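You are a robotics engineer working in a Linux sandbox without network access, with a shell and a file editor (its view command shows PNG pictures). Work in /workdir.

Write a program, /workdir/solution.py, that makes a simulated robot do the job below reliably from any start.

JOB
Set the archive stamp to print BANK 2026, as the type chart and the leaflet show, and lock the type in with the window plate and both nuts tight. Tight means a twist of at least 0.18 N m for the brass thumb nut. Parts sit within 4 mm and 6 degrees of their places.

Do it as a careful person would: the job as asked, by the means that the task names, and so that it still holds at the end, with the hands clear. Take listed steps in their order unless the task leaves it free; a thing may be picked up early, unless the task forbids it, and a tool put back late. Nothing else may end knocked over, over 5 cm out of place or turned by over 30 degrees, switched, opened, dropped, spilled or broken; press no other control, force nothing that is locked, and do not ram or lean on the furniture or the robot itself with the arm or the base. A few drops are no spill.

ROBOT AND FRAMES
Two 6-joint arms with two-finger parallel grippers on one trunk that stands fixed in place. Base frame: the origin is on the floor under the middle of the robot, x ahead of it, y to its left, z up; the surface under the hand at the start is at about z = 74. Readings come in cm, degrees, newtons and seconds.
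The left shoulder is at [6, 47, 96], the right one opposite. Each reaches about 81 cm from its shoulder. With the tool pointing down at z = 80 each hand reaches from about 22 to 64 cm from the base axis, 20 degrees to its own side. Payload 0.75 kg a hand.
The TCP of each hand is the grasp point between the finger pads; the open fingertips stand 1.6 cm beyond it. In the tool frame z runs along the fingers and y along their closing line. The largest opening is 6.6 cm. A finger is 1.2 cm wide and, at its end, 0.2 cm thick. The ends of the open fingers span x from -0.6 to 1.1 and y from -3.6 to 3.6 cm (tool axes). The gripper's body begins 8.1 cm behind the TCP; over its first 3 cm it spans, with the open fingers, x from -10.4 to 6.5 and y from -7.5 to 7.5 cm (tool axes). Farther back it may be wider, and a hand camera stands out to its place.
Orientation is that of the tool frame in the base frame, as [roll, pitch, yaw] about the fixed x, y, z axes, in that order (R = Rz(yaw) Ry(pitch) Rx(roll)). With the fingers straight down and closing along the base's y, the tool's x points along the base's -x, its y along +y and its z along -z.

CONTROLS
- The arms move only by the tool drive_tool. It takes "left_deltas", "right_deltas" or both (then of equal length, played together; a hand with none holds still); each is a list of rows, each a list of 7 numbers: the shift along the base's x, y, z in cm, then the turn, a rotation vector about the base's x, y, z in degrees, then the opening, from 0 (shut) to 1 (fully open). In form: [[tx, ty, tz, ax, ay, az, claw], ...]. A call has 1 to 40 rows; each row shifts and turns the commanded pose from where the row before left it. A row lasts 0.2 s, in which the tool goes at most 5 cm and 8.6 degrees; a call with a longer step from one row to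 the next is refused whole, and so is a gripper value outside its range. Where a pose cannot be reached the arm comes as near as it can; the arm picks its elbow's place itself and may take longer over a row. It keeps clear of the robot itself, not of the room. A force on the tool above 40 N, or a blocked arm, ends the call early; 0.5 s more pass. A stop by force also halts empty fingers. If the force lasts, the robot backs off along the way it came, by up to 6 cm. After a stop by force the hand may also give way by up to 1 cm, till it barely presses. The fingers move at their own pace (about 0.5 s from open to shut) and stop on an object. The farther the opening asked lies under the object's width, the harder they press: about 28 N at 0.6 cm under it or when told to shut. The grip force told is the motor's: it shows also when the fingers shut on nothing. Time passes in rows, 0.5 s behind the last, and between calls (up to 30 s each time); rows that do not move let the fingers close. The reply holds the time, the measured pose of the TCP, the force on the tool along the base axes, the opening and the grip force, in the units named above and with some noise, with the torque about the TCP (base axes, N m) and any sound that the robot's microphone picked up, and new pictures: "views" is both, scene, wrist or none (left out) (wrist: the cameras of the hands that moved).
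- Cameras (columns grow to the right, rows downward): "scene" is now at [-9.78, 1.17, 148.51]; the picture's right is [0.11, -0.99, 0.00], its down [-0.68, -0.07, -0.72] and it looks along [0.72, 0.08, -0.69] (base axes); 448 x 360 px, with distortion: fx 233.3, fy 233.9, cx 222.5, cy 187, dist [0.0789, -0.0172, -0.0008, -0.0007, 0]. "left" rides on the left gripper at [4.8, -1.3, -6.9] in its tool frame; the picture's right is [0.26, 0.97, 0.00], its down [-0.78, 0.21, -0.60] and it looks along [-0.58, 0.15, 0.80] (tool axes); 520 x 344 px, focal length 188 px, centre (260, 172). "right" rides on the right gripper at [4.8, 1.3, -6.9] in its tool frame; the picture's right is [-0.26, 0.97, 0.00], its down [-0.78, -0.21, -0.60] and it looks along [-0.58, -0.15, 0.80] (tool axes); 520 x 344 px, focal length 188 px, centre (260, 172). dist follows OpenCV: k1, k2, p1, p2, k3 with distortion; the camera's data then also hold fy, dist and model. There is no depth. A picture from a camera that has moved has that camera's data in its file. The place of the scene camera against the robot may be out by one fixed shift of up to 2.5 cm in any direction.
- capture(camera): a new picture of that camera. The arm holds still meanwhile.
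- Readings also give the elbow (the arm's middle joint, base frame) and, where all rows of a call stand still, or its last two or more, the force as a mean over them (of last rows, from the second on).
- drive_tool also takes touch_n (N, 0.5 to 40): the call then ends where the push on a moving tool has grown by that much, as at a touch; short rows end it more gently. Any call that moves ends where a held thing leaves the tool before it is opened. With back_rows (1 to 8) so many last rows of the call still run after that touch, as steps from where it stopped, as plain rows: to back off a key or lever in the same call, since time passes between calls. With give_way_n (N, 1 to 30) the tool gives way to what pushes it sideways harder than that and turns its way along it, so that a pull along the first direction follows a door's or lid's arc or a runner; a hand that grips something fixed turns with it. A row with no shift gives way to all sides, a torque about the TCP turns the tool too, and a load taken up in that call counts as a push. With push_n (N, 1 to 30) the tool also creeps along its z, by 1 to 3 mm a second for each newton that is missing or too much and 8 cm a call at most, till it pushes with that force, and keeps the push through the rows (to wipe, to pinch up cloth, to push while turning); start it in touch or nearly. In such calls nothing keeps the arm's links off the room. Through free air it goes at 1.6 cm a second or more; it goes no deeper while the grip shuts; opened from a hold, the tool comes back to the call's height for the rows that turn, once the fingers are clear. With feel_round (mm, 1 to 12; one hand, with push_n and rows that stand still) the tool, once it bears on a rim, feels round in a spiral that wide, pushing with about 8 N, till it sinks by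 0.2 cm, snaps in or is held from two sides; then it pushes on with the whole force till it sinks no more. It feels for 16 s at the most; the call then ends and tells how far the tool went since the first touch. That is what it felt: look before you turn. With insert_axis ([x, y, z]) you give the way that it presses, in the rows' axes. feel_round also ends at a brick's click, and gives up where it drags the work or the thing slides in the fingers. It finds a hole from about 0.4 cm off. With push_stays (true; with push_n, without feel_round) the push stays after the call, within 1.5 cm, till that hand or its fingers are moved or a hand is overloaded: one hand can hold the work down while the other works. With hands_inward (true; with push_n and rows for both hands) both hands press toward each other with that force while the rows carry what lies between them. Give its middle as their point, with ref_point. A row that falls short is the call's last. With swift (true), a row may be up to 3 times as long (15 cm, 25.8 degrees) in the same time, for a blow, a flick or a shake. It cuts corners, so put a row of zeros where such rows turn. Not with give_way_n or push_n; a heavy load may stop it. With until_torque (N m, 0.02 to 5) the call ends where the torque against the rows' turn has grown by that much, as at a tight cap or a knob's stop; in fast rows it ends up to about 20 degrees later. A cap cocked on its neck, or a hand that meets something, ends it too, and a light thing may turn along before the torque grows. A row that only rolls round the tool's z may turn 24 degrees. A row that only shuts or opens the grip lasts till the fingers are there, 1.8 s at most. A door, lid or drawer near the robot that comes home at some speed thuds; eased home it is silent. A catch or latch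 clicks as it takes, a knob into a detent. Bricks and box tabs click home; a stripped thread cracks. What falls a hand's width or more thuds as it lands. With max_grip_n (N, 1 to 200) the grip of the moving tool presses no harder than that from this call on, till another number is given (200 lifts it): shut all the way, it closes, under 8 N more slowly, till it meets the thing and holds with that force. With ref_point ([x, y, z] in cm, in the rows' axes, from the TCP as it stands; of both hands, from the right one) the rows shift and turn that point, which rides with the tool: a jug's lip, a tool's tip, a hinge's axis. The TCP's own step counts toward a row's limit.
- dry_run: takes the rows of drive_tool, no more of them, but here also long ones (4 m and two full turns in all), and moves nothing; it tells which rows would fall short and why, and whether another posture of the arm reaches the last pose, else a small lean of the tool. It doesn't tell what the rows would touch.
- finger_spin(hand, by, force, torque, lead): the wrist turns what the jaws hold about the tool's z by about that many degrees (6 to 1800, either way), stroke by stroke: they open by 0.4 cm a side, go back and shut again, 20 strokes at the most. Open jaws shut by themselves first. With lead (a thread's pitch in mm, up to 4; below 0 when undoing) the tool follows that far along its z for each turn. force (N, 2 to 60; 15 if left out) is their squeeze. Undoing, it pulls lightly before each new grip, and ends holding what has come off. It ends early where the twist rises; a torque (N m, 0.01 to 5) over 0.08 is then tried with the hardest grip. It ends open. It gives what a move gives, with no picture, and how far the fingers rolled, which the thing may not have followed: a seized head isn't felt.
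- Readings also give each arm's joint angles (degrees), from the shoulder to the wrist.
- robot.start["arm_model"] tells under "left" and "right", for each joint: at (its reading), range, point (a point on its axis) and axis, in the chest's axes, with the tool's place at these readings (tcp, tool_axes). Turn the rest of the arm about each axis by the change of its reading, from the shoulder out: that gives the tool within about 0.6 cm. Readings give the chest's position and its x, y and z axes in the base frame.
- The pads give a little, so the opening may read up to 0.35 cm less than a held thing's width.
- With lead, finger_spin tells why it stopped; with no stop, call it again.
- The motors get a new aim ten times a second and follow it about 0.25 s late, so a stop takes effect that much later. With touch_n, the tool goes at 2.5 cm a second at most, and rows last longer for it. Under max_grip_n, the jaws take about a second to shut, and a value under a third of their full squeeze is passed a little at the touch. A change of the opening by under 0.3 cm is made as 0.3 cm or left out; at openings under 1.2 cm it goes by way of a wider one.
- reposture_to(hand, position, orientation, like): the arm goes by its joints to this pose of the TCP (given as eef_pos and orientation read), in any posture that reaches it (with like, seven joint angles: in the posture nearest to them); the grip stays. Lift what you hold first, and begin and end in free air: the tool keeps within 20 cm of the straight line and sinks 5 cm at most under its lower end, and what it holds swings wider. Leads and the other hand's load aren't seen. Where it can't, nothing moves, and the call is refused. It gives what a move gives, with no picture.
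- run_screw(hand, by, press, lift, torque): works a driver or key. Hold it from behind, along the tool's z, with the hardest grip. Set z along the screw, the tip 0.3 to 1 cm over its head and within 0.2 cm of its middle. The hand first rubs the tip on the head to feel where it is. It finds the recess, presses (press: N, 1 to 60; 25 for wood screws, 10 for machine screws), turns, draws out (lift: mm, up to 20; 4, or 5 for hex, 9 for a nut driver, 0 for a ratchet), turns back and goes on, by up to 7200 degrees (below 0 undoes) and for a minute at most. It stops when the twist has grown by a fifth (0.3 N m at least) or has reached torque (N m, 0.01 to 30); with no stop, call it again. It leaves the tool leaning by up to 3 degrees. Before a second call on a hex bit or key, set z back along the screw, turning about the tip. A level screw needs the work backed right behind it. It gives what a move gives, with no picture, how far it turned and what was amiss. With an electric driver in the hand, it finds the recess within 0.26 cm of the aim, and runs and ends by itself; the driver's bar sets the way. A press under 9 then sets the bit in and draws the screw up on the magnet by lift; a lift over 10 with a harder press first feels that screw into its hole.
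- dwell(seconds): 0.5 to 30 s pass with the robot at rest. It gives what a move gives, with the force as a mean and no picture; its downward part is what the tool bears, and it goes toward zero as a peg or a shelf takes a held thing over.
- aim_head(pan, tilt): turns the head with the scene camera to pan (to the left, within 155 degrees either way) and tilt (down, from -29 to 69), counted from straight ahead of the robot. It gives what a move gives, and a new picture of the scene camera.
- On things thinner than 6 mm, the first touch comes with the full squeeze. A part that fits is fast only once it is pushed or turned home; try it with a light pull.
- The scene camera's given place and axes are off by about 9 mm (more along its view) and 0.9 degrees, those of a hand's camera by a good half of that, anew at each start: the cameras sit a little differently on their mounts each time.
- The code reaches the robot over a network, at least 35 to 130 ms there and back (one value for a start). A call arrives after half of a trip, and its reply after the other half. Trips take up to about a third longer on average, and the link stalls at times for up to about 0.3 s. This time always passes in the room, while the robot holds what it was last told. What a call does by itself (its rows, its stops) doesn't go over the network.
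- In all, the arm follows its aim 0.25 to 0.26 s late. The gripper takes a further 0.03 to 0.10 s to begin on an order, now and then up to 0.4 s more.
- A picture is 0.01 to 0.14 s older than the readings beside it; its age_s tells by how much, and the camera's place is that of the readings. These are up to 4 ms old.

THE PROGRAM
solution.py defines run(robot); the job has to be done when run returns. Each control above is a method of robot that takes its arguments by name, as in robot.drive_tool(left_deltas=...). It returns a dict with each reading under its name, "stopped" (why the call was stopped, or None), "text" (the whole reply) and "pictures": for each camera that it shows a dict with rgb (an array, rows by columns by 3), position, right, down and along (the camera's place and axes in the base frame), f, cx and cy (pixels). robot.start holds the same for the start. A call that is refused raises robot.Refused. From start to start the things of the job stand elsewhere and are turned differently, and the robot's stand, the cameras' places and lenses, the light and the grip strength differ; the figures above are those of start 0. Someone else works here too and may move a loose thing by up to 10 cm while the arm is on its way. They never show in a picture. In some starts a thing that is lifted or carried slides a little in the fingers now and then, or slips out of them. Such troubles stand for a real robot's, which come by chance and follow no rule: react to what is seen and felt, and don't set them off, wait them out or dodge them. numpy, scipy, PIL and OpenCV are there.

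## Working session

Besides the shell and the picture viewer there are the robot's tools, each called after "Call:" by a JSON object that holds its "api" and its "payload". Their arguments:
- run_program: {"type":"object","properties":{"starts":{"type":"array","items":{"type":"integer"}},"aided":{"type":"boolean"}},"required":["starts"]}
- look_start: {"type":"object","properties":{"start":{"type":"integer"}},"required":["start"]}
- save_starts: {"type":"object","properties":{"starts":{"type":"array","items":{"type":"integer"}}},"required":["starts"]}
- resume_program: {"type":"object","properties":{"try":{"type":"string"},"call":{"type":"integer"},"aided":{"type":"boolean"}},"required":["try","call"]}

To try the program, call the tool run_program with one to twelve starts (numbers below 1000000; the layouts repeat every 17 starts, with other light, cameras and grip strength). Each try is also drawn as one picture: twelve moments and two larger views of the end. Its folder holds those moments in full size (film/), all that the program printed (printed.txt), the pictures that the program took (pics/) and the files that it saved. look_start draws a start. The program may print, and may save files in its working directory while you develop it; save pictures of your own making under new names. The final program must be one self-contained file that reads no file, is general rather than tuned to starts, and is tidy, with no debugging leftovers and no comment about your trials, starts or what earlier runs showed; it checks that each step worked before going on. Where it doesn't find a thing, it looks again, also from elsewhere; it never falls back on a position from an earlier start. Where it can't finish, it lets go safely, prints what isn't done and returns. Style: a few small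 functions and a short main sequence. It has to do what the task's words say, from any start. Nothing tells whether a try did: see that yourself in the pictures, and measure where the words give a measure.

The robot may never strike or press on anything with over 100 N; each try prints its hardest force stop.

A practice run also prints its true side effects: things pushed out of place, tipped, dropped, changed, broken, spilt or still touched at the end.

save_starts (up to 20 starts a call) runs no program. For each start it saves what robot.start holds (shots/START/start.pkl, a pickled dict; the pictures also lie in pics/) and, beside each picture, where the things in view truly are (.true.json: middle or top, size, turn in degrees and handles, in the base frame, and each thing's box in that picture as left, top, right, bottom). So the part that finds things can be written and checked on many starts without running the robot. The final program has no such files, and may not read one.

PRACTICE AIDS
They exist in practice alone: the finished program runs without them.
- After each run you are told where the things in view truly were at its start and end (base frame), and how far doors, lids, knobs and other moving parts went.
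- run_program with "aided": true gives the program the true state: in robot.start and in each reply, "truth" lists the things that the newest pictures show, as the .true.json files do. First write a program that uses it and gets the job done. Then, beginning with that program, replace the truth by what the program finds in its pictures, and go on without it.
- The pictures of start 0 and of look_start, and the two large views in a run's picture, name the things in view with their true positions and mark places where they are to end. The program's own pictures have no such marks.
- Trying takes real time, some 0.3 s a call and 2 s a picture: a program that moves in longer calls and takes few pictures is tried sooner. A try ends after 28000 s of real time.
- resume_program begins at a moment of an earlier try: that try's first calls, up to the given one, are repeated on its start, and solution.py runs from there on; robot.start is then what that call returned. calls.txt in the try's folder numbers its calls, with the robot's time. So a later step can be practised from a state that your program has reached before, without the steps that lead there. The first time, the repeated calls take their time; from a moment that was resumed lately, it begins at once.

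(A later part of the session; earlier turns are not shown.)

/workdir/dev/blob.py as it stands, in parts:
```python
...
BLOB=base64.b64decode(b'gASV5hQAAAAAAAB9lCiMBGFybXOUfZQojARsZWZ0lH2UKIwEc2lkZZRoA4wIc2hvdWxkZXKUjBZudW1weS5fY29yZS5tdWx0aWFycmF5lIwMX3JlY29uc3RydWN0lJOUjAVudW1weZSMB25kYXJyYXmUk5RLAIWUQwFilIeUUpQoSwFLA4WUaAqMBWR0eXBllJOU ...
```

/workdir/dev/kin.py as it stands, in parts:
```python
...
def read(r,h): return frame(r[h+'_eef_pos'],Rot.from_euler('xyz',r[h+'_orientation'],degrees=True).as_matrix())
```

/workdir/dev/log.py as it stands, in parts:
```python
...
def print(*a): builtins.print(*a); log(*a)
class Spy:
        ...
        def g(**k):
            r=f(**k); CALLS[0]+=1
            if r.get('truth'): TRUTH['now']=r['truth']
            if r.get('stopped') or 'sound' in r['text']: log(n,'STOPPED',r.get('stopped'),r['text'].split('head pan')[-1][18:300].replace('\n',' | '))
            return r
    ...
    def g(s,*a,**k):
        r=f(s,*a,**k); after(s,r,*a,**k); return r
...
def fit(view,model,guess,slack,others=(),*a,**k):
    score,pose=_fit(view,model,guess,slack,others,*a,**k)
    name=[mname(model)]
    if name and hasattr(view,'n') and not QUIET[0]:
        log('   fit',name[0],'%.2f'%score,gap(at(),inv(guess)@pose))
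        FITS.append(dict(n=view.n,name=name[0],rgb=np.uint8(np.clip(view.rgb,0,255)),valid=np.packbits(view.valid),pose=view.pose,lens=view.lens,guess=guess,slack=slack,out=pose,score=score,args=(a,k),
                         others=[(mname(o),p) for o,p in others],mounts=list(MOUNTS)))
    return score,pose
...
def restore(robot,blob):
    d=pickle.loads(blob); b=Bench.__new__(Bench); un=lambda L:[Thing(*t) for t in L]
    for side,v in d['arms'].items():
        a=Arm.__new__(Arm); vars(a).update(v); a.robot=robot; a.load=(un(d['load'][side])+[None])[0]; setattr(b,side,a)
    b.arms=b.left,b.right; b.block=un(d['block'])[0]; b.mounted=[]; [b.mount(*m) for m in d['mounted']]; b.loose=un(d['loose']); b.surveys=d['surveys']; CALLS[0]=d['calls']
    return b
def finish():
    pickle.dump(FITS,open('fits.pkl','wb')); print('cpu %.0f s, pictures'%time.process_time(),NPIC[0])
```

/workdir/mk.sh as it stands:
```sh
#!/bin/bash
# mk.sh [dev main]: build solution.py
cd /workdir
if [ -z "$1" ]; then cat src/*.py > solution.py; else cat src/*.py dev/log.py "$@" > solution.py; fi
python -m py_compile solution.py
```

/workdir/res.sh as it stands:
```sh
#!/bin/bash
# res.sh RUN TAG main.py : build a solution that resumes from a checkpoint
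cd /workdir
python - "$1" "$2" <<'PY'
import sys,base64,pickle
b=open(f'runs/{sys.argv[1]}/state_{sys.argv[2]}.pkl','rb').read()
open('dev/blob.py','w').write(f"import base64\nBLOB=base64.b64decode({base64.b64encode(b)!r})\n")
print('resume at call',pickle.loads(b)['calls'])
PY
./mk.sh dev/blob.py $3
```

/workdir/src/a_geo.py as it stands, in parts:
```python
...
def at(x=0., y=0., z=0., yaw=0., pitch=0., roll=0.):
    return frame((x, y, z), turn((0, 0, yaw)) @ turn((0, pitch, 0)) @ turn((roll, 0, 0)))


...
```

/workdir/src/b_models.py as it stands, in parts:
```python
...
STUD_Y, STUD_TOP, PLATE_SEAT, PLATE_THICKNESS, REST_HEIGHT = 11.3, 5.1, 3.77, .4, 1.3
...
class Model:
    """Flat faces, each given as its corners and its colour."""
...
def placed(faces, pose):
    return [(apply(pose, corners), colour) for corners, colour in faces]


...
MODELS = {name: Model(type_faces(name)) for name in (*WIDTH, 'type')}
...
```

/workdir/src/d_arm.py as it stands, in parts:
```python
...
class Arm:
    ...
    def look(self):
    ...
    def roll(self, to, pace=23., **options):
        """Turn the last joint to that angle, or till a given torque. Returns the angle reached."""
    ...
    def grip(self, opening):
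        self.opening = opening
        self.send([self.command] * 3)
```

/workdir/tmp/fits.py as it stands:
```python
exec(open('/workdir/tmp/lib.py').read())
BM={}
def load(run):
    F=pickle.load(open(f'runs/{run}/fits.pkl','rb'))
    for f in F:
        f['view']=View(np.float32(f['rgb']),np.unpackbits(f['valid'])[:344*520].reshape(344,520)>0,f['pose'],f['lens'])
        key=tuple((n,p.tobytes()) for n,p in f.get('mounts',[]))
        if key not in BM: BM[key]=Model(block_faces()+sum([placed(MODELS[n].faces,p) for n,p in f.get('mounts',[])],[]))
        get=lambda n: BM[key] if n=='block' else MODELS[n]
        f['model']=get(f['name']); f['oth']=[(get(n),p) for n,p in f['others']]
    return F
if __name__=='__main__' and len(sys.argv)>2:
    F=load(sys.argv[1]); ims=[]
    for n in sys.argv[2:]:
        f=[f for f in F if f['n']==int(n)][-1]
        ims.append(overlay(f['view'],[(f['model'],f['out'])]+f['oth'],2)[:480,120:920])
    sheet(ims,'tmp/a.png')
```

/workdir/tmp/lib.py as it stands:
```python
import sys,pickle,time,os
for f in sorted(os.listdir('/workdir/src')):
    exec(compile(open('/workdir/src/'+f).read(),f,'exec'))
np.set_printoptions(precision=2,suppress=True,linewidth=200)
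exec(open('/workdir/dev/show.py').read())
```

Call:
{"api": "resume_program", "payload": {"try": "036_start1", "call": 355, "aided": true}}

```text
start 1: the program ran to its end; ended at 651 s after 49 calls; force stops 0; side effects: stamp nut is still touched; picture: runs/038_start1/film.png
truly, at the start (base frame, cm): letter b type middle [47.7, 35.8, 75.3], turned -91.0 degrees; letter a type middle [33.2, -3.8, 75.3], turned -100.0 degrees; letter n type middle [48.7, 46.7, 75.3], turned -67.0 degrees; letter k type middle [56.9, -23.4, 75.3], turned -55.0 degrees; type spacer middle [44.8, 31.9, 75.0], turned -102.0 degrees; figure two type middle [55.4, -3.1, 75.3], turned -77.0 degrees; figure nought type middle [37.2, 25.3, 75.3], turned -75.0 degrees; figure two type middle [42.4, 47.1, 75.3], turned -81.0 degrees; figure six type middle [41.2, -12.6, 75.3], turned -79.0 degrees; window plate middle [56.0, 35.7, 75.5], turned -89.0 degrees; brass thumb nut middle [60.6, 1.9, 74.5], turned 121.0 degrees; brass thumb nut middle [57.7, -12.1, 74.5], turned 94.0 degrees; figure five type middle [43.0, 36.5, 75.3], turned -86.0 degrees; plate rest middle [56.0, 35.7, 74.6], turned -89.0 degrees; stamp block middle [45.0, 10.0, 76.6], turned -90.0 degrees; letter x type middle [49.0, -16.5, 75.3], turned -97.0 degrees
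truly, at the end (base frame, cm): letter b type middle [44.9, 3.4, 78.3], turned -90.0 degrees; letter a type middle [44.9, 5.2, 78.3], turned -90.0 degrees; letter n type middle [44.9, 7.1, 78.3], turned -90.0 degrees; letter k type middle [44.9, 8.9, 78.3], turned -90.0 degrees; type spacer middle [44.9, 10.3, 78.0], turned -90.0 degrees; figure two type middle [44.9, 14.8, 78.3], turned -90.0 degrees; figure nought type middle [44.9, 13.2, 78.3], turned -90.0 degrees; figure two type middle [44.9, 11.6, 78.3], turned -90.0 degrees; figure six type middle [44.9, 16.4, 78.3], turned -90.0 degrees; window plate middle [44.9, 9.9, 78.0], turned -90.0 degrees; brass thumb nut middle [44.9, -1.4, 78.7], turned 115.0 degrees; stamp block middle [44.9, 9.9, 76.6], turned -90.0 degrees; letter x type middle [49.0, -16.5, 75.3], turned -97.0 degrees; figure five type middle [43.0, 36.5, 75.3], turned -86.0 degrees; plate rest middle [56.0, 35.7, 74.6], turned -89.0 degrees; type chart middle [80.6, -9.1, 83.5], turned -64.0 degrees
0 end [-0.02 -0.18 -0.24] open [-0.02 -0.20 -0.24] back [0.06 -0.12 -0.18] seen 0.64 [-0.02 -0.11 -0.22]
    lift [-0.10 -0.13 0.04]
    sway [0.05 -0.01 -0.07]
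    shut [0.02 0.01 -0.08] 2.43 q 159 -0.02
1 end [-0.06 0.01 -0.11] open [0.02 -0.02 -0.17] back [0.04 -0.04 -0.14] seen 0.67 [0.05 -0.09 -0.19]
    lift [0.07 -0.04 0.13]
    shut [0.03 -0.02 0.12] 2.43 q 159 0.02
2 end [-0.03 -0.01 0.11] open [-0.02 -0.00 0.10] back [0.15 0.02 0.11] seen 0.61 [0.16 -0.04 0.05]
    sway [-0.01 0.01 0.07]
    shut [-0.04 0.03 0.07] 2.4 q 159 0.07
3 end [0.02 0.03 0.02] open [-0.00 0.03 -0.00] back [-0.09 0.04 -0.09] seen 0.56 [-0.10 -0.06 -0.16]
    shut [-0.09 -0.01 -0.04] 2.43 q 159 0.07
4 end [-0.04 -0.09 -0.13] open [-0.08 -0.07 -0.14] back [-0.11 0.01 -0.13] seen 0.57 [-0.13 -0.06 -0.21]
    lift [-0.05 0.09 0.38]
    lift [-0.12 0.03 0.10]
    shut [-0.03 0.03 0.22] 2.4 q 160 0.04
5 end [0.03 -0.03 -0.02] open [-0.02 0.02 -0.02] back [-0.12 -0.02 -0.17] seen 0.54 [-0.14 -0.10 -0.24]
    lift [-0.05 0.04 0.18]
    lift [-0.05 -0.01 0.04]
    shut [-0.04 0.01 0.05] 2.4 q 160 0.07
6 end [-0.01 -0.04 -0.13] open [-0.02 -0.05 -0.12] back [-0.14 -0.09 -0.29] seen 0.55 [-0.15 -0.16 -0.32]
    lift [-0.15 -0.07 -0.12]
    sway [-0.15 -0.07 -0.05]
    sway [0.15 0.16 0.17]
    sway [0.17 0.06 0.15]
    shut [0.14 0.09 0.14] 2.5 q -131 0.13
   true [44.9, -1.4, 78.7] 115.0 0 [78.2, 79.3] [([44.9, 9.9, 76.6], -90.0, 0)]
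cpu 1 s, pictures 8
```

```bash
cd /workdir; cat > dev/r13.py <<'EOF'
def run(robot):
    robot=Spy(robot)
    try:
        bench=restore(robot,BLOB); side=SIDE; arm=bench.right if side<0 else bench.left
        def yaw():
            arm.look(); return min((t for t in TRUTH['now'] if 'nut' in t['name']),key=lambda t:abs(t['centre'][1]-10-side*11.3)+abs(t['centre'][0]-45))['yaw']
        arm.grip(3.8); arm.roll(-20); arm.grip(0); print('start',yaw(),arm.reply[arm.side+'_grasp_force'])
        for c in [-26,-35,-50,-40,-34]+list(range(-30,0,3))+list(range(0,60,6)):
            q=arm.roll(c,3); print(c,'q %.1f'%q,'lead %.1f'%(c-q),'Tz',arm.reply[arm.side+'_torque'][2],'yaw',yaw(),arm.width,arm.reply['text'].split('head pan')[-1][18:100].replace('\n','|'))
    except Exception: print(traceback.format_exc())
    finish()
SIDE=-1
EOF
./res.sh 038_start1 seat "dev/nutlib.py dev/r13.py"
```

```text
resume at call 404
```

Call:
{"api": "resume_program", "payload": {"try": "038_start1", "call": 404, "aided": true}}

```text
start 1: the program ran to its end; ended at 686 s after 55 calls; force stops 0; side effects: stamp nut is still touched; picture: runs/039_start1/film.png
truly, at the start (base frame, cm): letter b type middle [47.7, 35.8, 75.3], turned -91.0 degrees; letter a type middle [33.2, -3.8, 75.3], turned -100.0 degrees; letter n type middle [48.7, 46.7, 75.3], turned -67.0 degrees; letter k type middle [56.9, -23.4, 75.3], turned -55.0 degrees; type spacer middle [44.8, 31.9, 75.0], turned -102.0 degrees; figure two type middle [55.4, -3.1, 75.3], turned -77.0 degrees; figure nought type middle [37.2, 25.3, 75.3], turned -75.0 degrees; figure two type middle [42.4, 47.1, 75.3], turned -81.0 degrees; figure six type middle [41.2, -12.6, 75.3], turned -79.0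 degrees; window plate middle [56.0, 35.7, 75.5], turned -89.0 degrees; brass thumb nut middle [60.6, 1.9, 74.5], turned 121.0 degrees; brass thumb nut middle [57.7, -12.1, 74.5], turned 94.0 degrees; figure five type middle [43.0, 36.5, 75.3], turned -86.0 degrees; plate rest middle [56.0, 35.7, 74.6], turned -89.0 degrees; stamp block middle [45.0, 10.0, 76.6], turned -90.0 degrees; letter x type middle [49.0, -16.5, 75.3], turned -97.0 degrees
truly, at the end (base frame, cm): letter b type middle [45.1, 3.5, 78.3], turned -90.0 degrees; letter a type middle [45.1, 5.4, 78.3], turned -90.0 degrees; letter n type middle [45.1, 7.3, 78.3], turned -90.0 degrees; letter k type middle [45.1, 9.1, 78.3], turned -90.0 degrees; type spacer middle [45.1, 10.5, 78.0], turned -90.0 degrees; figure two type middle [45.1, 15.0, 78.3], turned -90.0 degrees; figure nought type middle [45.1, 13.4, 78.3], turned -90.0 degrees; figure two type middle [45.1, 11.8, 78.3], turned -90.0 degrees; figure six type middle [45.1, 16.6, 78.3], turned -90.0 degrees; window plate middle [45.1, 10.0, 78.0], turned -90.0 degrees; stamp block middle [45.1, 10.1, 76.6], turned -90.0 degrees; letter x type middle [49.0, -16.5, 75.3], turned -97.0 degrees; figure five type middle [43.0, 36.5, 75.3], turned -86.0 degrees; plate rest middle [56.0, 35.7, 74.6], turned -89.0 degrees; type chart middle [80.6, -9.1, 83.5], turned -64.0 degrees
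start 115.0 32.7
-26 q -24.8 lead -1.2 Tz -0.18 yaw 116.0 2.43 ]
-35 q -34.0 lead -1.0 Tz -0.17 yaw 125.0 2.43 ]
-50 q -49.4 lead -0.6 Tz -0.11 yaw 140.0 2.43 ]
-40 q -40.7 lead 0.7 Tz 0.15 yaw 132.0 2.43 ]
-34 q -34.7 lead 0.7 Tz 0.17 yaw 126.0 2.43 ]
-30 q -30.9 lead 0.9 Tz 0.16 yaw 122.0 2.43 ]
-27 q -28.1 lead 1.1 Tz 0.26 yaw 120.0 2.43 ]
-24 q -25.1 lead 1.1 Tz 0.27 yaw 117.0 2.43 ]
-21 q -22.3 lead 1.3 Tz 0.19 yaw 115.0 2.43 ]
-18 q -19.4 lead 1.4 Tz 0.36 yaw 112.0 2.43 ]
-15 q -16.6 lead 1.6 Tz 0.4 yaw 110.0 2.43 ]
-12 q -13.8 lead 1.8 Tz 0.49 yaw 108.0 2.43 ]
-9 q -10.8 lead 1.8 Tz 0.45 yaw 107.0 2.43 ]
-6 q -7.8 lead 1.8 Tz 0.47 yaw 106.0 2.46 ]
-3 q -4.8 lead 1.8 Tz 0.37 yaw 106.0 2.46 ]
0 q -0.9 lead 0.9 Tz 0.12 yaw 106.0 2.5 ]
6 q 5.0 lead 1.0 Tz 0.25 yaw 106.0 2.5 ]
12 q 11.4 lead 0.6 Tz 0.08 yaw 106.0 2.46 ]
18 q 16.5 lead 1.5 Tz 0.27 yaw 106.0 2.43 ]
24 q 22.3 lead 1.7 Tz 0.36 yaw 105.0 2.46 ]
30 q 28.6 lead 1.4 Tz 0.29 yaw 105.0 2.5 ]
36 q 35.4 lead 0.6 Tz 0.07 yaw 105.0 2.43 ]
42 q 41.0 lead 1.0 Tz 0.22 yaw 105.0 2.4 ]
48 q 46.9 lead 1.1 Tz 0.24 yaw 104.0 2.37 ]
Traceback (most recent call last):
  File "solution.py", line 1183, in run
    q=arm.roll(c,3); print(c,'q %.1f'%q,'lead %.1f'%(c-q),'Tz',arm.reply[arm.side+'_torque'][2],'yaw',yaw(),arm.width,arm.reply['text'].split('head pan')[-1][18:100].replace('\n','|'))
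                                                                                                      ~~~^^
  File "solution.py", line 1180, in yaw
    arm.look(); return min((t for t in TRUTH['now'] if 'nut' in t['name']),key=lambda t:abs(t['centre'][1]-10-side*11.3)+abs(t['centre'][0]-45))['yaw']
                       ~~~^^^^^^^^^^^^^^^^^^^^^^^^^^^^^^^^^^^^^^^^^^^^^^^^^^^^^^^^^^^^^^^^^^^^^^^^^^^^^^^^^^^^^^^^^^^^^^^^^^^^^^^^^^^^^^^^^^^^^^
ValueError: min() iterable argument is empty

cpu 1 s, pictures 26
```

```bash
cd /workdir; grep -H "SET plate" runs/0[012]*/printed.txt | cut -c1-120; cat > tmp/ph.py <<'EOF'
exec(open('tmp/fits.py').read().split('if __name__')[0])
for run in sys.argv[1:]:
    F=load(run)
    for n in sorted({f['n'] for f in F if f['name']=='plate' and any(g['n']==f['n'] and g['name']=='block' and not g['others'] for g in F)}):
        b=[g for g in F if g['n']==n and g['name']=='block'][0]; v=b['view']; out=[]
        for h in (-.4,-.2,0,.2,.4,.6,.9,1.33):
            m=Model(b['model'].faces+placed(MODELS['plate'].faces,at(z=PLATE_SEAT+h)))
            sc,p=fit(v,m,b['guess'],(.6,.6,.6,.3,.3,1),(),(2,1)); sc2,p2=fit(v,m,b['guess'],(.6,.6,.6,.3,.3,1),(),(1,),start=p,recolour=False)
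            out.append((sc,sc2))
        print(run,n,np.round(np.array(out).T,3).tolist())
EOF
python tmp/ph.py 022_start1 022_start9 022_start10 021_start1 020_start1 020_start9 020_start10
```

```text
runs/010_start1/printed.txt:SET plate 0.66 [0.14 0.16 0.91 -2.16 -5.11 0.14]
runs/011_start1/printed.txt:SET plate 0.66 [-0.10 0.38 0.70 -2.51 -0.68 -0.30]
runs/012_start1/printed.txt:SET plate 0.70 [-0.09 0.01 0.65 0.37 -3.07 -0.68]
runs/013_start1/printed.txt:SET plate 0.71 [-0.04 0.14 0.06 0.44 -0.56 -0.28]
runs/020_start1/printed.txt:SET plate 0.79 [0.01 -0.24 1.27 -0.69 -5.20 -0.09]
runs/021_start1/printed.txt:SET plate 0.72 [0.04 0.06 0.15 0.72 9.24 -0.05]
runs/022_start1/printed.txt:SET plate 0.67 [0.11 0.10 -0.15 -0.03 -0.03 0.32]
runs/022_start10/printed.txt:SET plate 0.72 [0.09 0.04 0.40 -0.26 -0.07 0.09]
runs/022_start9/printed.txt:SET plate 0.72 [0.09 0.03 1.29 -0.30 -0.13 0.06]
022_start1 315 [[0.8769999742507935, 0.8759999871253967, 0.8769999742507935, 0.8669999837875366, 0.8579999804496765, 0.8610000014305115, 0.8489999771118164, 0.8149999976158142], [0.7850000262260437, 0.7889999747276306, 0.7889999747276306, 0.777999997138977, 0.7509999871253967, 0.7139999866485596, 0.6650000214576721, 0.6700000166893005]]
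022_start9 338 [[0.8629999756813049, 0.8659999966621399, 0.8640000224113464, 0.8519999980926514, 0.8450000286102295, 0.843999981880188, 0.8460000157356262, 0.8259999752044678], [0.8080000281333923, 0.8180000185966492, 0.8169999718666077, 0.8069999814033508, 0.7919999957084656, 0.765999972820282, 0.7110000252723694, 0.6890000104904175]]
022_start10 402 [[0.9020000100135803, 0.9010000228881836, 0.8999999761581421, 0.8989999890327454, 0.8960000276565552, 0.8920000195503235, 0.8840000033378601, 0.8820000290870667], [0.7950000166893005, 0.7960000038146973, 0.7979999780654907, 0.800000011920929, 0.7979999780654907, 0.7929999828338623, 0.7730000019073486, 0.7350000143051147]]
021_start1 331 [[0.8889999985694885, 0.8899999856948853, 0.8899999856948853, 0.8769999742507935, 0.8730000257492065, 0.8690000176429749, 0.8550000190734863, 0.8270000219345093], [0.7950000166893005, 0.7979999780654907, 0.796999990940094, 0.7850000262260437, 0.7590000033378601, 0.7210000157356262, 0.6800000071525574, 0.6769999861717224]]
020_start1 317 [[0.7630000114440918, 0.7620000243186951, 0.7639999985694885, 0.7689999938011169, 0.781000018119812, 0.8019999861717224, 0.8460000157356262, 0.8679999709129333], [0.6899999976158142, 0.6980000138282776, 0.7049999833106995, 0.7089999914169312, 0.7129999995231628, 0.7170000076293945, 0.7139999866485596, 0.7459999918937683]]
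```

```bash
cd /workdir && ls -la . src dev tmp && wc -l src/*.py && cat mk.sh res.sh && cat src/a_geo.py src/b_models.py
```

```text
.:
total 120
drwxr-xr-x 11 agent agent  4096 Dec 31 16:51 .
drwxr-xr-x 22 root  root   4096 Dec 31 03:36 ..
drwxr-xr-x  2 agent agent  4096 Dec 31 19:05 __pycache__
drwxr-xr-x  2 agent agent  4096 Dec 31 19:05 dev
-rwxr-xr-x  1 agent agent   196 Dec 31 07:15 mk.sh
drwxr-xr-x  2 agent agent  4096 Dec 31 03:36 pics
-rwxr-xr-x  1 agent agent   389 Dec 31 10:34 res.sh
drwxr-xr-x 57 agent agent  4096 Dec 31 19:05 runs
drwxr-xr-x 19 agent agent  4096 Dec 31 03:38 shots
-rw-r--r--  1 agent agent 65796 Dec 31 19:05 solution.py
drwxr-xr-x  2 agent agent  4096 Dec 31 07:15 src
drwxr-xr-x  2 agent agent  4096 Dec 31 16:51 src_v1
drwxr-xr-x  3 agent agent  4096 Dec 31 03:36 start0
drwxr-xr-x  3 agent agent  4096 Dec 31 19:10 tmp

dev:
total 120
drwxr-xr-x  2 agent agent 4096 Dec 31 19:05 .
drwxr-xr-x 11 agent agent 4096 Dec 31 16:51 ..
-rw-r--r--  1 agent agent 2551 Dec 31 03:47 arm0.py
-rw-r--r--  1 agent agent 6953 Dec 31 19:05 blob.py
-rw-r--r--  1 agent agent 2205 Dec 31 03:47 e1.py
-rw-r--r--  1 agent agent 1454 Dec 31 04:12 e2.py
-rw-r--r--  1 agent agent 1657 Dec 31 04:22 e3.py
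-rw-r--r--  1 agent agent 1551 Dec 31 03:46 kin.py
-rw-r--r--  1 agent agent 3606 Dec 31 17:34 log.py
-rw-r--r--  1 agent agent 2056 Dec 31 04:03 mod0.py
-rw-r--r--  1 agent agent 3441 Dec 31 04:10 mod1.py
-rw-r--r--  1 agent agent 2292 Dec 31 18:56 nutlib.py
-rw-r--r--  1 agent agent 1310 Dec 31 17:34 r1.py
-rw-r--r--  1 agent agent 1813 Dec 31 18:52 r10.py
-rw-r--r--  1 agent agent  895 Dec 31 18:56 r11.py
-rw-r--r--  1 agent agent 1394 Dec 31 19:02 r12.py
-rw-r--r--  1 agent agent  767 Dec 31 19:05 r13.py
-rw-r--r--  1 agent agent  722 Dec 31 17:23 r2.py
-rw-r--r--  1 agent agent 2048 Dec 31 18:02 r3.py
-rw-r--r--  1 agent agent 2224 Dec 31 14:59 r4.py
-rw-r--r--  1 agent agent 1256 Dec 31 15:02 r5.py
-rw-r--r--  1 agent agent  875 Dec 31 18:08 r6.py
-rw-r--r--  1 agent agent  447 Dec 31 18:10 r7.py
-rw-r--r--  1 agent agent 1111 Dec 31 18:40 r8.py
-rw-r--r--  1 agent agent 1148 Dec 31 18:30 r9.py
-rw-r--r--  1 agent agent 1582 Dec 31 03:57 shape.py
-rw-r--r--  1 agent agent  692 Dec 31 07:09 show.py
-rw-r--r--  1 agent agent 7733 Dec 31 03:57 vis0.py

src:
total 76
drwxr-xr-x  2 agent agent  4096 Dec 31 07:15 .
drwxr-xr-x 11 agent agent  4096 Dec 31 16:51 ..
-rw-r--r--  1 agent agent  1414 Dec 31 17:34 a_geo.py
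-rw-r--r--  1 agent agent  7151 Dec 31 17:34 b_models.py
-rw-r--r--  1 agent agent 11176 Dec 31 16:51 c_vision.py
-rw-r--r--  1 agent agent  4531 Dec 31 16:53 c_where.py
-rw-r--r--  1 agent agent  9718 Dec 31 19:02 d_arm.py
-rw-r--r--  1 agent agent  5060 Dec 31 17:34 e_bench.py
-rw-r--r--  1 agent agent  6614 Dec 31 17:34 f_handle.py
-rw-r--r--  1 agent agent  6514 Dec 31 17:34 g_job.py

tmp:
total 109832
drwxr-xr-x  3 agent agent      4096 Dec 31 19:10 .
drwxr-xr-x 11 agent agent      4096 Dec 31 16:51 ..
-rw-r--r--  1 agent agent    852256 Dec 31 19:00 a.png
-rw-r--r--  1 agent agent   2057507 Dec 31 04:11 b.png
-rw-r--r--  1 agent agent      3194 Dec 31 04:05 blk.pkl
-rw-r--r--  1 agent agent      3194 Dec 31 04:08 blk2.pkl
-rw-r--r--  1 agent agent   2770391 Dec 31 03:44 c.png
-rw-r--r--  1 agent agent       315 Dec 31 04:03 common.py
-rw-r--r--  1 agent agent      1003 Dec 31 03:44 crop.py
-rw-r--r--  1 agent agent       442 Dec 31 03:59 eye13.pkl
-rw-r--r--  1 agent agent       855 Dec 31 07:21 fits.py
-rw-r--r--  1 agent agent      1363 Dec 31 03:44 fk.py
drwxr-xr-x  2 agent agent      4096 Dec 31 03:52 g
-rw-r--r--  1 agent agent      4063 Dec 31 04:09 gly.pkl
-rw-r--r--  1 agent agent       233 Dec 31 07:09 lib.py
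-rw-r--r--  1 agent agent      1302 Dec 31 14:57 n1.py
-rw-r--r--  1 agent agent      1021 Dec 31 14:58 n2.py
-rw-r--r--  1 agent agent       696 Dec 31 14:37 p1.py
-rw-r--r--  1 agent agent       693 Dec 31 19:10 ph.py
-rw-r--r--  1 agent agent       504 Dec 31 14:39 pl.py
-rw-r--r--  1 agent agent      2117 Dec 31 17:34 plan.py
-rw-r--r--  1 agent agent      1151 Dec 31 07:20 prof.py
-rw-r--r--  1 agent agent       788 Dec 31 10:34 reach.py
-rw-r--r--  1 agent agent   1503416 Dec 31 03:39 s0_left.png
-rw-r--r--  1 agent agent   1435130 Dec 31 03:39 s0_right.png
-rw-r--r--  1 agent agent   1312284 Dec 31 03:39 s0_scene.png
-rw-r--r--  1 agent agent      1586 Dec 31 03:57 t.py
-rw-r--r--  1 agent agent       608 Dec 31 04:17 t10.py
-rw-r--r--  1 agent agent      1408 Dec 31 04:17 t11.py
-rw-r--r--  1 agent agent       835 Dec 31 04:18 t12.py
-rw-r--r--  1 agent agent       722 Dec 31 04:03 t2.py
-rw-r--r--  1 agent agent       660 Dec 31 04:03 t3.py
-rw-r--r--  1 agent agent       930 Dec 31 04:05 t4.py
-rw-r--r--  1 agent agent      1488 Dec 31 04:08 t5.py
-rw-r--r--  1 agent agent      1601 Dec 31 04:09 t6.py
-rw-r--r--  1 agent agent      1610 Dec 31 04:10 t7.py
-rw-r--r--  1 agent agent      1281 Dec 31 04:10 t8.py
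-rw-r--r--  1 agent agent       280 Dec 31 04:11 t9.py
-rw-r--r--  1 agent agent      4187 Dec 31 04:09 typ.pkl
-rw-r--r--  1 agent agent       620 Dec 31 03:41 up.py
-rw-r--r--  1 agent agent       345 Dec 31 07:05 v1.py
-rw-r--r--  1 agent agent      1325 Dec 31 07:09 v2.py
-rw-r--r--  1 agent agent      1027 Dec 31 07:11 v3.py
-rw-r--r--  1 agent agent 102344182 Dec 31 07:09 views.pkl
-rw-r--r--  1 agent agent      5988 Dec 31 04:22 x.py
-rw-r--r--  1 agent agent       590 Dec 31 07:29 z.py
   58 src/a_geo.py
  142 src/b_models.py
  206 src/c_vision.py
   84 src/c_where.py
  185 src/d_arm.py
  102 src/e_bench.py
  145 src/f_handle.py
  142 src/g_job.py
 1064 total
#!/bin/bash
# mk.sh [dev main]: build solution.py
cd /workdir
if [ -z "$1" ]; then cat src/*.py > solution.py; else cat src/*.py dev/log.py "$@" > solution.py; fi
python -m py_compile solution.py
#!/bin/bash
# res.sh RUN TAG main.py : build a solution that resumes from a checkpoint
cd /workdir
python - "$1" "$2" <<'PY'
import sys,base64,pickle
b=open(f'runs/{sys.argv[1]}/state_{sys.argv[2]}.pkl','rb').read()
open('dev/blob.py','w').write(f"import base64\nBLOB=base64.b64decode({base64.b64encode(b)!r})\n")
print('resume at call',pickle.loads(b)['calls'])
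PY
./mk.sh dev/blob.py $3
import cv2
import numpy as np
from numpy.linalg import inv, norm
from scipy.spatial.transform import Rotation

TABLE_Z = 74.


class Trouble(Exception):
    """A step did not work out; the message says why."""


# ---------------------------------------------------------------- poses (4 x 4, cm and degrees)

def turn(vector):
    return Rotation.from_rotvec(vector, degrees=True).as_matrix()


def frame(place=(0, 0, 0), axes=np.eye(3)):
    pose = np.eye(4)
    pose[:3, :3], pose[:3, 3] = axes, place
    return pose


def at(x=0., y=0., z=0., yaw=0., pitch=0., roll=0.):
    return frame((x, y, z), turn((0, 0, yaw)) @ turn((0, pitch, 0)) @ turn((roll, 0, 0)))


def apply(pose, points):
    return np.asarray(points) @ pose[:3, :3].T + pose[:3, 3]


def gap(a, b):
    """Shift and turn, along the outer axes, that lead from pose a to pose b."""
    return np.r_[b[:3, 3] - a[:3, 3], Rotation.from_matrix(b[:3, :3] @ a[:3, :3].T).as_rotvec(degrees=True)]


def is_near(a, b, x, y, z, degrees):
    return (abs(gap(a, b)) < (x, y, z, degrees, degrees, degrees)).all()


def moved(pose, step):
    return frame(pose[:3, 3] + step[:3], turn(step[3:]) @ pose[:3, :3])


def raised(pose, height):
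    return at(z=height) @ pose


def heading(pose):
    return np.degrees(np.arctan2(pose[1, 0], pose[0, 0]))


def lean(pose):
    return np.degrees(np.arccos(np.clip(abs(pose[2, 2]), 0, 1)))


DOWN = at(pitch=180)


# ---------------------------------------------------------------- the shapes of the things
# Origins lie in the middle of the underside; x points to the back, y to the left.

TABLE, STEEL, WOOD, GREEN, BLACK = (98, 116, 128), (120, 118, 112), (160, 112, 60), (36, 54, 38), (35, 35, 35)
RED, WHITE, DARK, INK, BRASS = (125, 42, 34), (195, 192, 185), (62, 40, 38), (215, 170, 140), (140, 105, 35)
SHINE = (235, 235, 235)
FLOOR, RIM, HALF_WIDTH, HALF_LENGTH = 3., 3.7, 1.55, 7.5  # the channel in the block
STUD_Y, STUD_TOP, PLATE_SEAT, PLATE_THICKNESS, REST_HEIGHT = 11.3, 5.1, 3.77, .4, 1.3
WIDTH = dict(B=1.8, A=1.9, N=1.9, K=1.8, X=1.9, spacer=1., **dict.fromkeys('0256', 1.6))
STROKES = {  # the mirrored faces of the type, as pairs of y and x in tenths of a millimetre
    'B': [[-45, 4, 16, 4, 37, 23, 38, 48, 14, 59, -47, 59, -47, -54, 16, -54, 41, -47, 48, -22, 35, -3, 11, 5]],
    'A': [[53, -60, 9, 63, -8, 63, -52, -59], [30, -20, -32, -20]],
    'N': [[45, 66, 48, -58, 33, -56, -36, 63, -52, 67, -48, -57]],
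    'K': [[-43, 60, -44, -55], [40, 60, -30, -7], [-3, 6, 45, -56]],
    'X': [[47, 68, -52, -64], [-48, 71, 53, -66]],
    '0': [[-2, 72, 23, 64, 35, 31, 35, -25, 21, -56, -2, -63, -25, -56, -39, -25, -40, 30, -29, 62, -4, 72]],
    '2': [[-38, 44, -28, 61, -1, 68, 28, 61, 37, 38, 24, 10, -37, -47, -45, -63, 43, -61]],
    '5': [[35, 66, -35, 66, -39, 2, 4, 16, 32, 8, 42, -27, 32, -55, -7, -65, -43, -44]],
    '6': [[36, 53, 4, 71, -26, 57, -40, 18, -39, -29, -23, -56, 2, -64, 30, -56, 41, -25, 30, 7, 3, 14, -29, -2]]}


class Model:
    """Flat faces, each given as its corners and its colour."""

    def __init__(self, faces):
        self.faces, self.points = faces, np.concatenate([corners for corners, _ in faces])
        self.starts = np.cumsum([0] + [len(corners) for corners, _ in faces])
        self.colours = np.float32([colour for _, colour in faces])
        normals = np.array([np.cross(corners, np.roll(corners, -1, 0)).sum(0) for corners, _ in faces])
        self.normals = normals / norm(normals, axis=1, keepdims=True)


def rect(xs, ys, z):
    """xs and ys are pairs of limits, or half sizes."""
    (x0, x1), (y0, y1) = ((-v, v) if np.isscalar(v) else sorted(v) for v in (xs, ys))
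    return np.array([[x0, y0, z], [x1, y0, z], [x1, y1, z], [x0, y1, z]], float)


def ring(radius, z, y=0., corners=12):
    angles = np.arange(corners) * 2 * np.pi / corners
    return np.c_[radius * np.cos(angles), y + radius * np.sin(angles), np.full(corners, z)]


def prism(low, high, colour, shade=.7):
    side = np.multiply(colour, shade)
    walls = [(np.array([low[i - 1], low[i], high[i], high[i - 1]]), side) for i in range(len(low))]
    return [(high, colour), (low[::-1], side)] + walls


def box(xs, ys, z0, z1, colour, shade=.7):
    return prism(rect(xs, ys, z0), rect(xs, ys, z1), colour, shade)


def front(x, y, z0, z1):
    return np.array([[x, y, z0], [x, -y, z0], [x, -y, z1], [x, y, z1]])


def placed(faces, pose):
    return [(apply(pose, corners), colour) for corners, colour in faces]


def window(outer, inner, z0, z1):
    """A steel frame. The bevels that face the front shine."""
    faces = [(rect((x, x + .06), y, z1 + .002), SHINE) for x, y in (inner, (-outer[0], outer[1]))]
    for s in (-1, 1):
        faces += box((s * inner[0], s * outer[0]), inner[1], z0, z1, STEEL)
        faces += box(outer[0], (s * inner[1], s * outer[1]), z0, z1, STEEL)
    return faces


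def block_faces():
    faces = box(2.5, 13.1, 0, FLOOR - .2, WOOD)[2:] + prism(rect(2.5, 13.1, FLOOR - .2), rect(2.3, 12.9, FLOOR), WOOD, 1)
    faces += window((2.15, 12.8), (HALF_WIDTH, HALF_LENGTH), FLOOR, RIM)
    faces += box((-2.51, -2.15), 7.4, FLOOR - .2, FLOOR + .01, (170, 170, 165)) + [(front(-2.51, 3.4, 1, 2.3), STEEL)]
    for s in (-1, 1):
        rings = [ring(r, z, s * STUD_Y, 10) for r, z in ((.3, RIM), (.3, 4.1), (.3, 4.95), (.2, STUD_TOP))]
        for low, high, shade in zip(rings, rings[1:], (.7, 1.2, 1.1)):
            faces += prism(low, high, STEEL, shade)
        faces += box(3.83, (s * 13.15, s * 14.5), 0, 1.14, GREEN) + box(1.25, (s * 14.5, s * 16.66), 0, .2, GREEN)
        faces += [(ring(.5, .52, s * 15.66), STEEL)]
        for xs in ((2.55, 3.83), (-2.55, -3.83)):
            faces += box(xs, (s * 9.98, s * 13.15), 0, 1.14, GREEN)
    return faces


def glyph_picture(name):
    strokes = [np.int32(stroke).reshape(-1, 2) + 100 for stroke in STROKES[name]]
    return cv2.polylines(np.zeros((200, 200), np.uint8), strokes, False, 1, 22)


def glyph(name, z):
    """The outline of a glyph, holes included, as one polygon."""
    loops = [cv2.approxPolyDP(c, 1.5, True)[:, 0] for c in cv2.findContours(glyph_picture(name), cv2.RETR_LIST, 1)[0]]
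    y, x = (np.concatenate([np.r_[loop, loop[:1], loops[0][:1]] for loop in loops]).T - 100) / 100
    return np.c_[x, y, np.full(len(x), z)]


def type_faces(name):
    half = WIDTH.get(name, 1.75) / 2
    if name == 'spacer':
        faces = box(1.5, half, 0, .73, (104, 106, 106), .55) + box(1.1, half, .73, 2, (140, 142, 141), .53)
    else:
        faces = box(1.5, half, 0, .73, RED, .5) + box(1.1, half, .73, 2.6, RED, .62)
        faces += [(rect((-1.49, -1.1), half - .04, .735), WHITE), (front(-1.105, half - .04, 2.05, 2.39), WHITE)]
        faces += [(rect(1.035, half - .065, 2.602), DARK)]
        faces += [(glyph(name, 2.604), INK) if name in STROKES else (rect(.75, half - .35, 2.604), (135, 100, 85))]
    return placed(faces, frame((0, 0, .036), np.eye(3) * .972))  # rounded edges make it look a little smaller


def plate_faces():
    holes = [(ring(.37, PLATE_THICKNESS + .002, y), (50, 55, 60)) for y in (-STUD_Y, STUD_Y)]
    return window((2.3, 12.8), (1.14, 7.54), 0, PLATE_THICKNESS) + holes


def rest_faces():
    return box(3, 11, 0, .3, WOOD) + [face for y in (-9, 9) for face in box(3, (y - .37, y + .37), .3, 1.29, WOOD)]


def nut_faces():
    faces = prism(ring(1.27, .15, 0, 20), ring(1.27, 1.07, 0, 20), BRASS, .6) + prism(ring(.8, 1.07), ring(.77, 1.1), BRASS)
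    return faces + [(ring(.35, 1.102), (35, 30, 15))]


def finger_faces(width):
    """The ends of both fingers, in the tool frame."""
    base = np.array([[-1.16, 0, -3], [2, 0, -3], [1.79, 1.71, -3], [-.95, 1.71, -3]]) + (0, width / 2 + .1, 0)
    tip = np.array([[-.28, 0, 1.6], [.75, 0, 1.6], [.72, .2, 1.6], [-.25, .2, 1.6]]) + (0, width / 2 + .1, 0)
    return prism(base, tip, BLACK, 1) + prism(base[::-1] * (1, -1, 1), tip[::-1] * (1, -1, 1), BLACK, 1)


def finger_hulls(width):
    """Convex sets of points that enclose the whole fingers, in the tool frame."""
    parts = ([(.75, .22, 1.6), (-.28, .22, 1.6), (-2.2, 3.1, -7.5), (2, 1.7, -3), (2, 3.1, -7.5)],
             [(1.7, 1.5, -2.2), (.1, 1.7, -3), (-.9, 3.4, -7.5), (2.6, 3.4, -7.5), (2.6, 2.3, -4.2), (2.35, 1.9, -3.2)])
    return [(np.r_[part, np.multiply(part, (1, 0, 1))] + (0, width / 2 + .09, 0)) * (1, s, 1)
            for part in parts for s in (-1, 1)]


MODELS = {name: Model(type_faces(name)) for name in (*WIDTH, 'type')}
MODELS.update(block=Model(block_faces()), plate=Model(plate_faces()), rest=Model(rest_faces()), nut=Model(nut_faces()))
```

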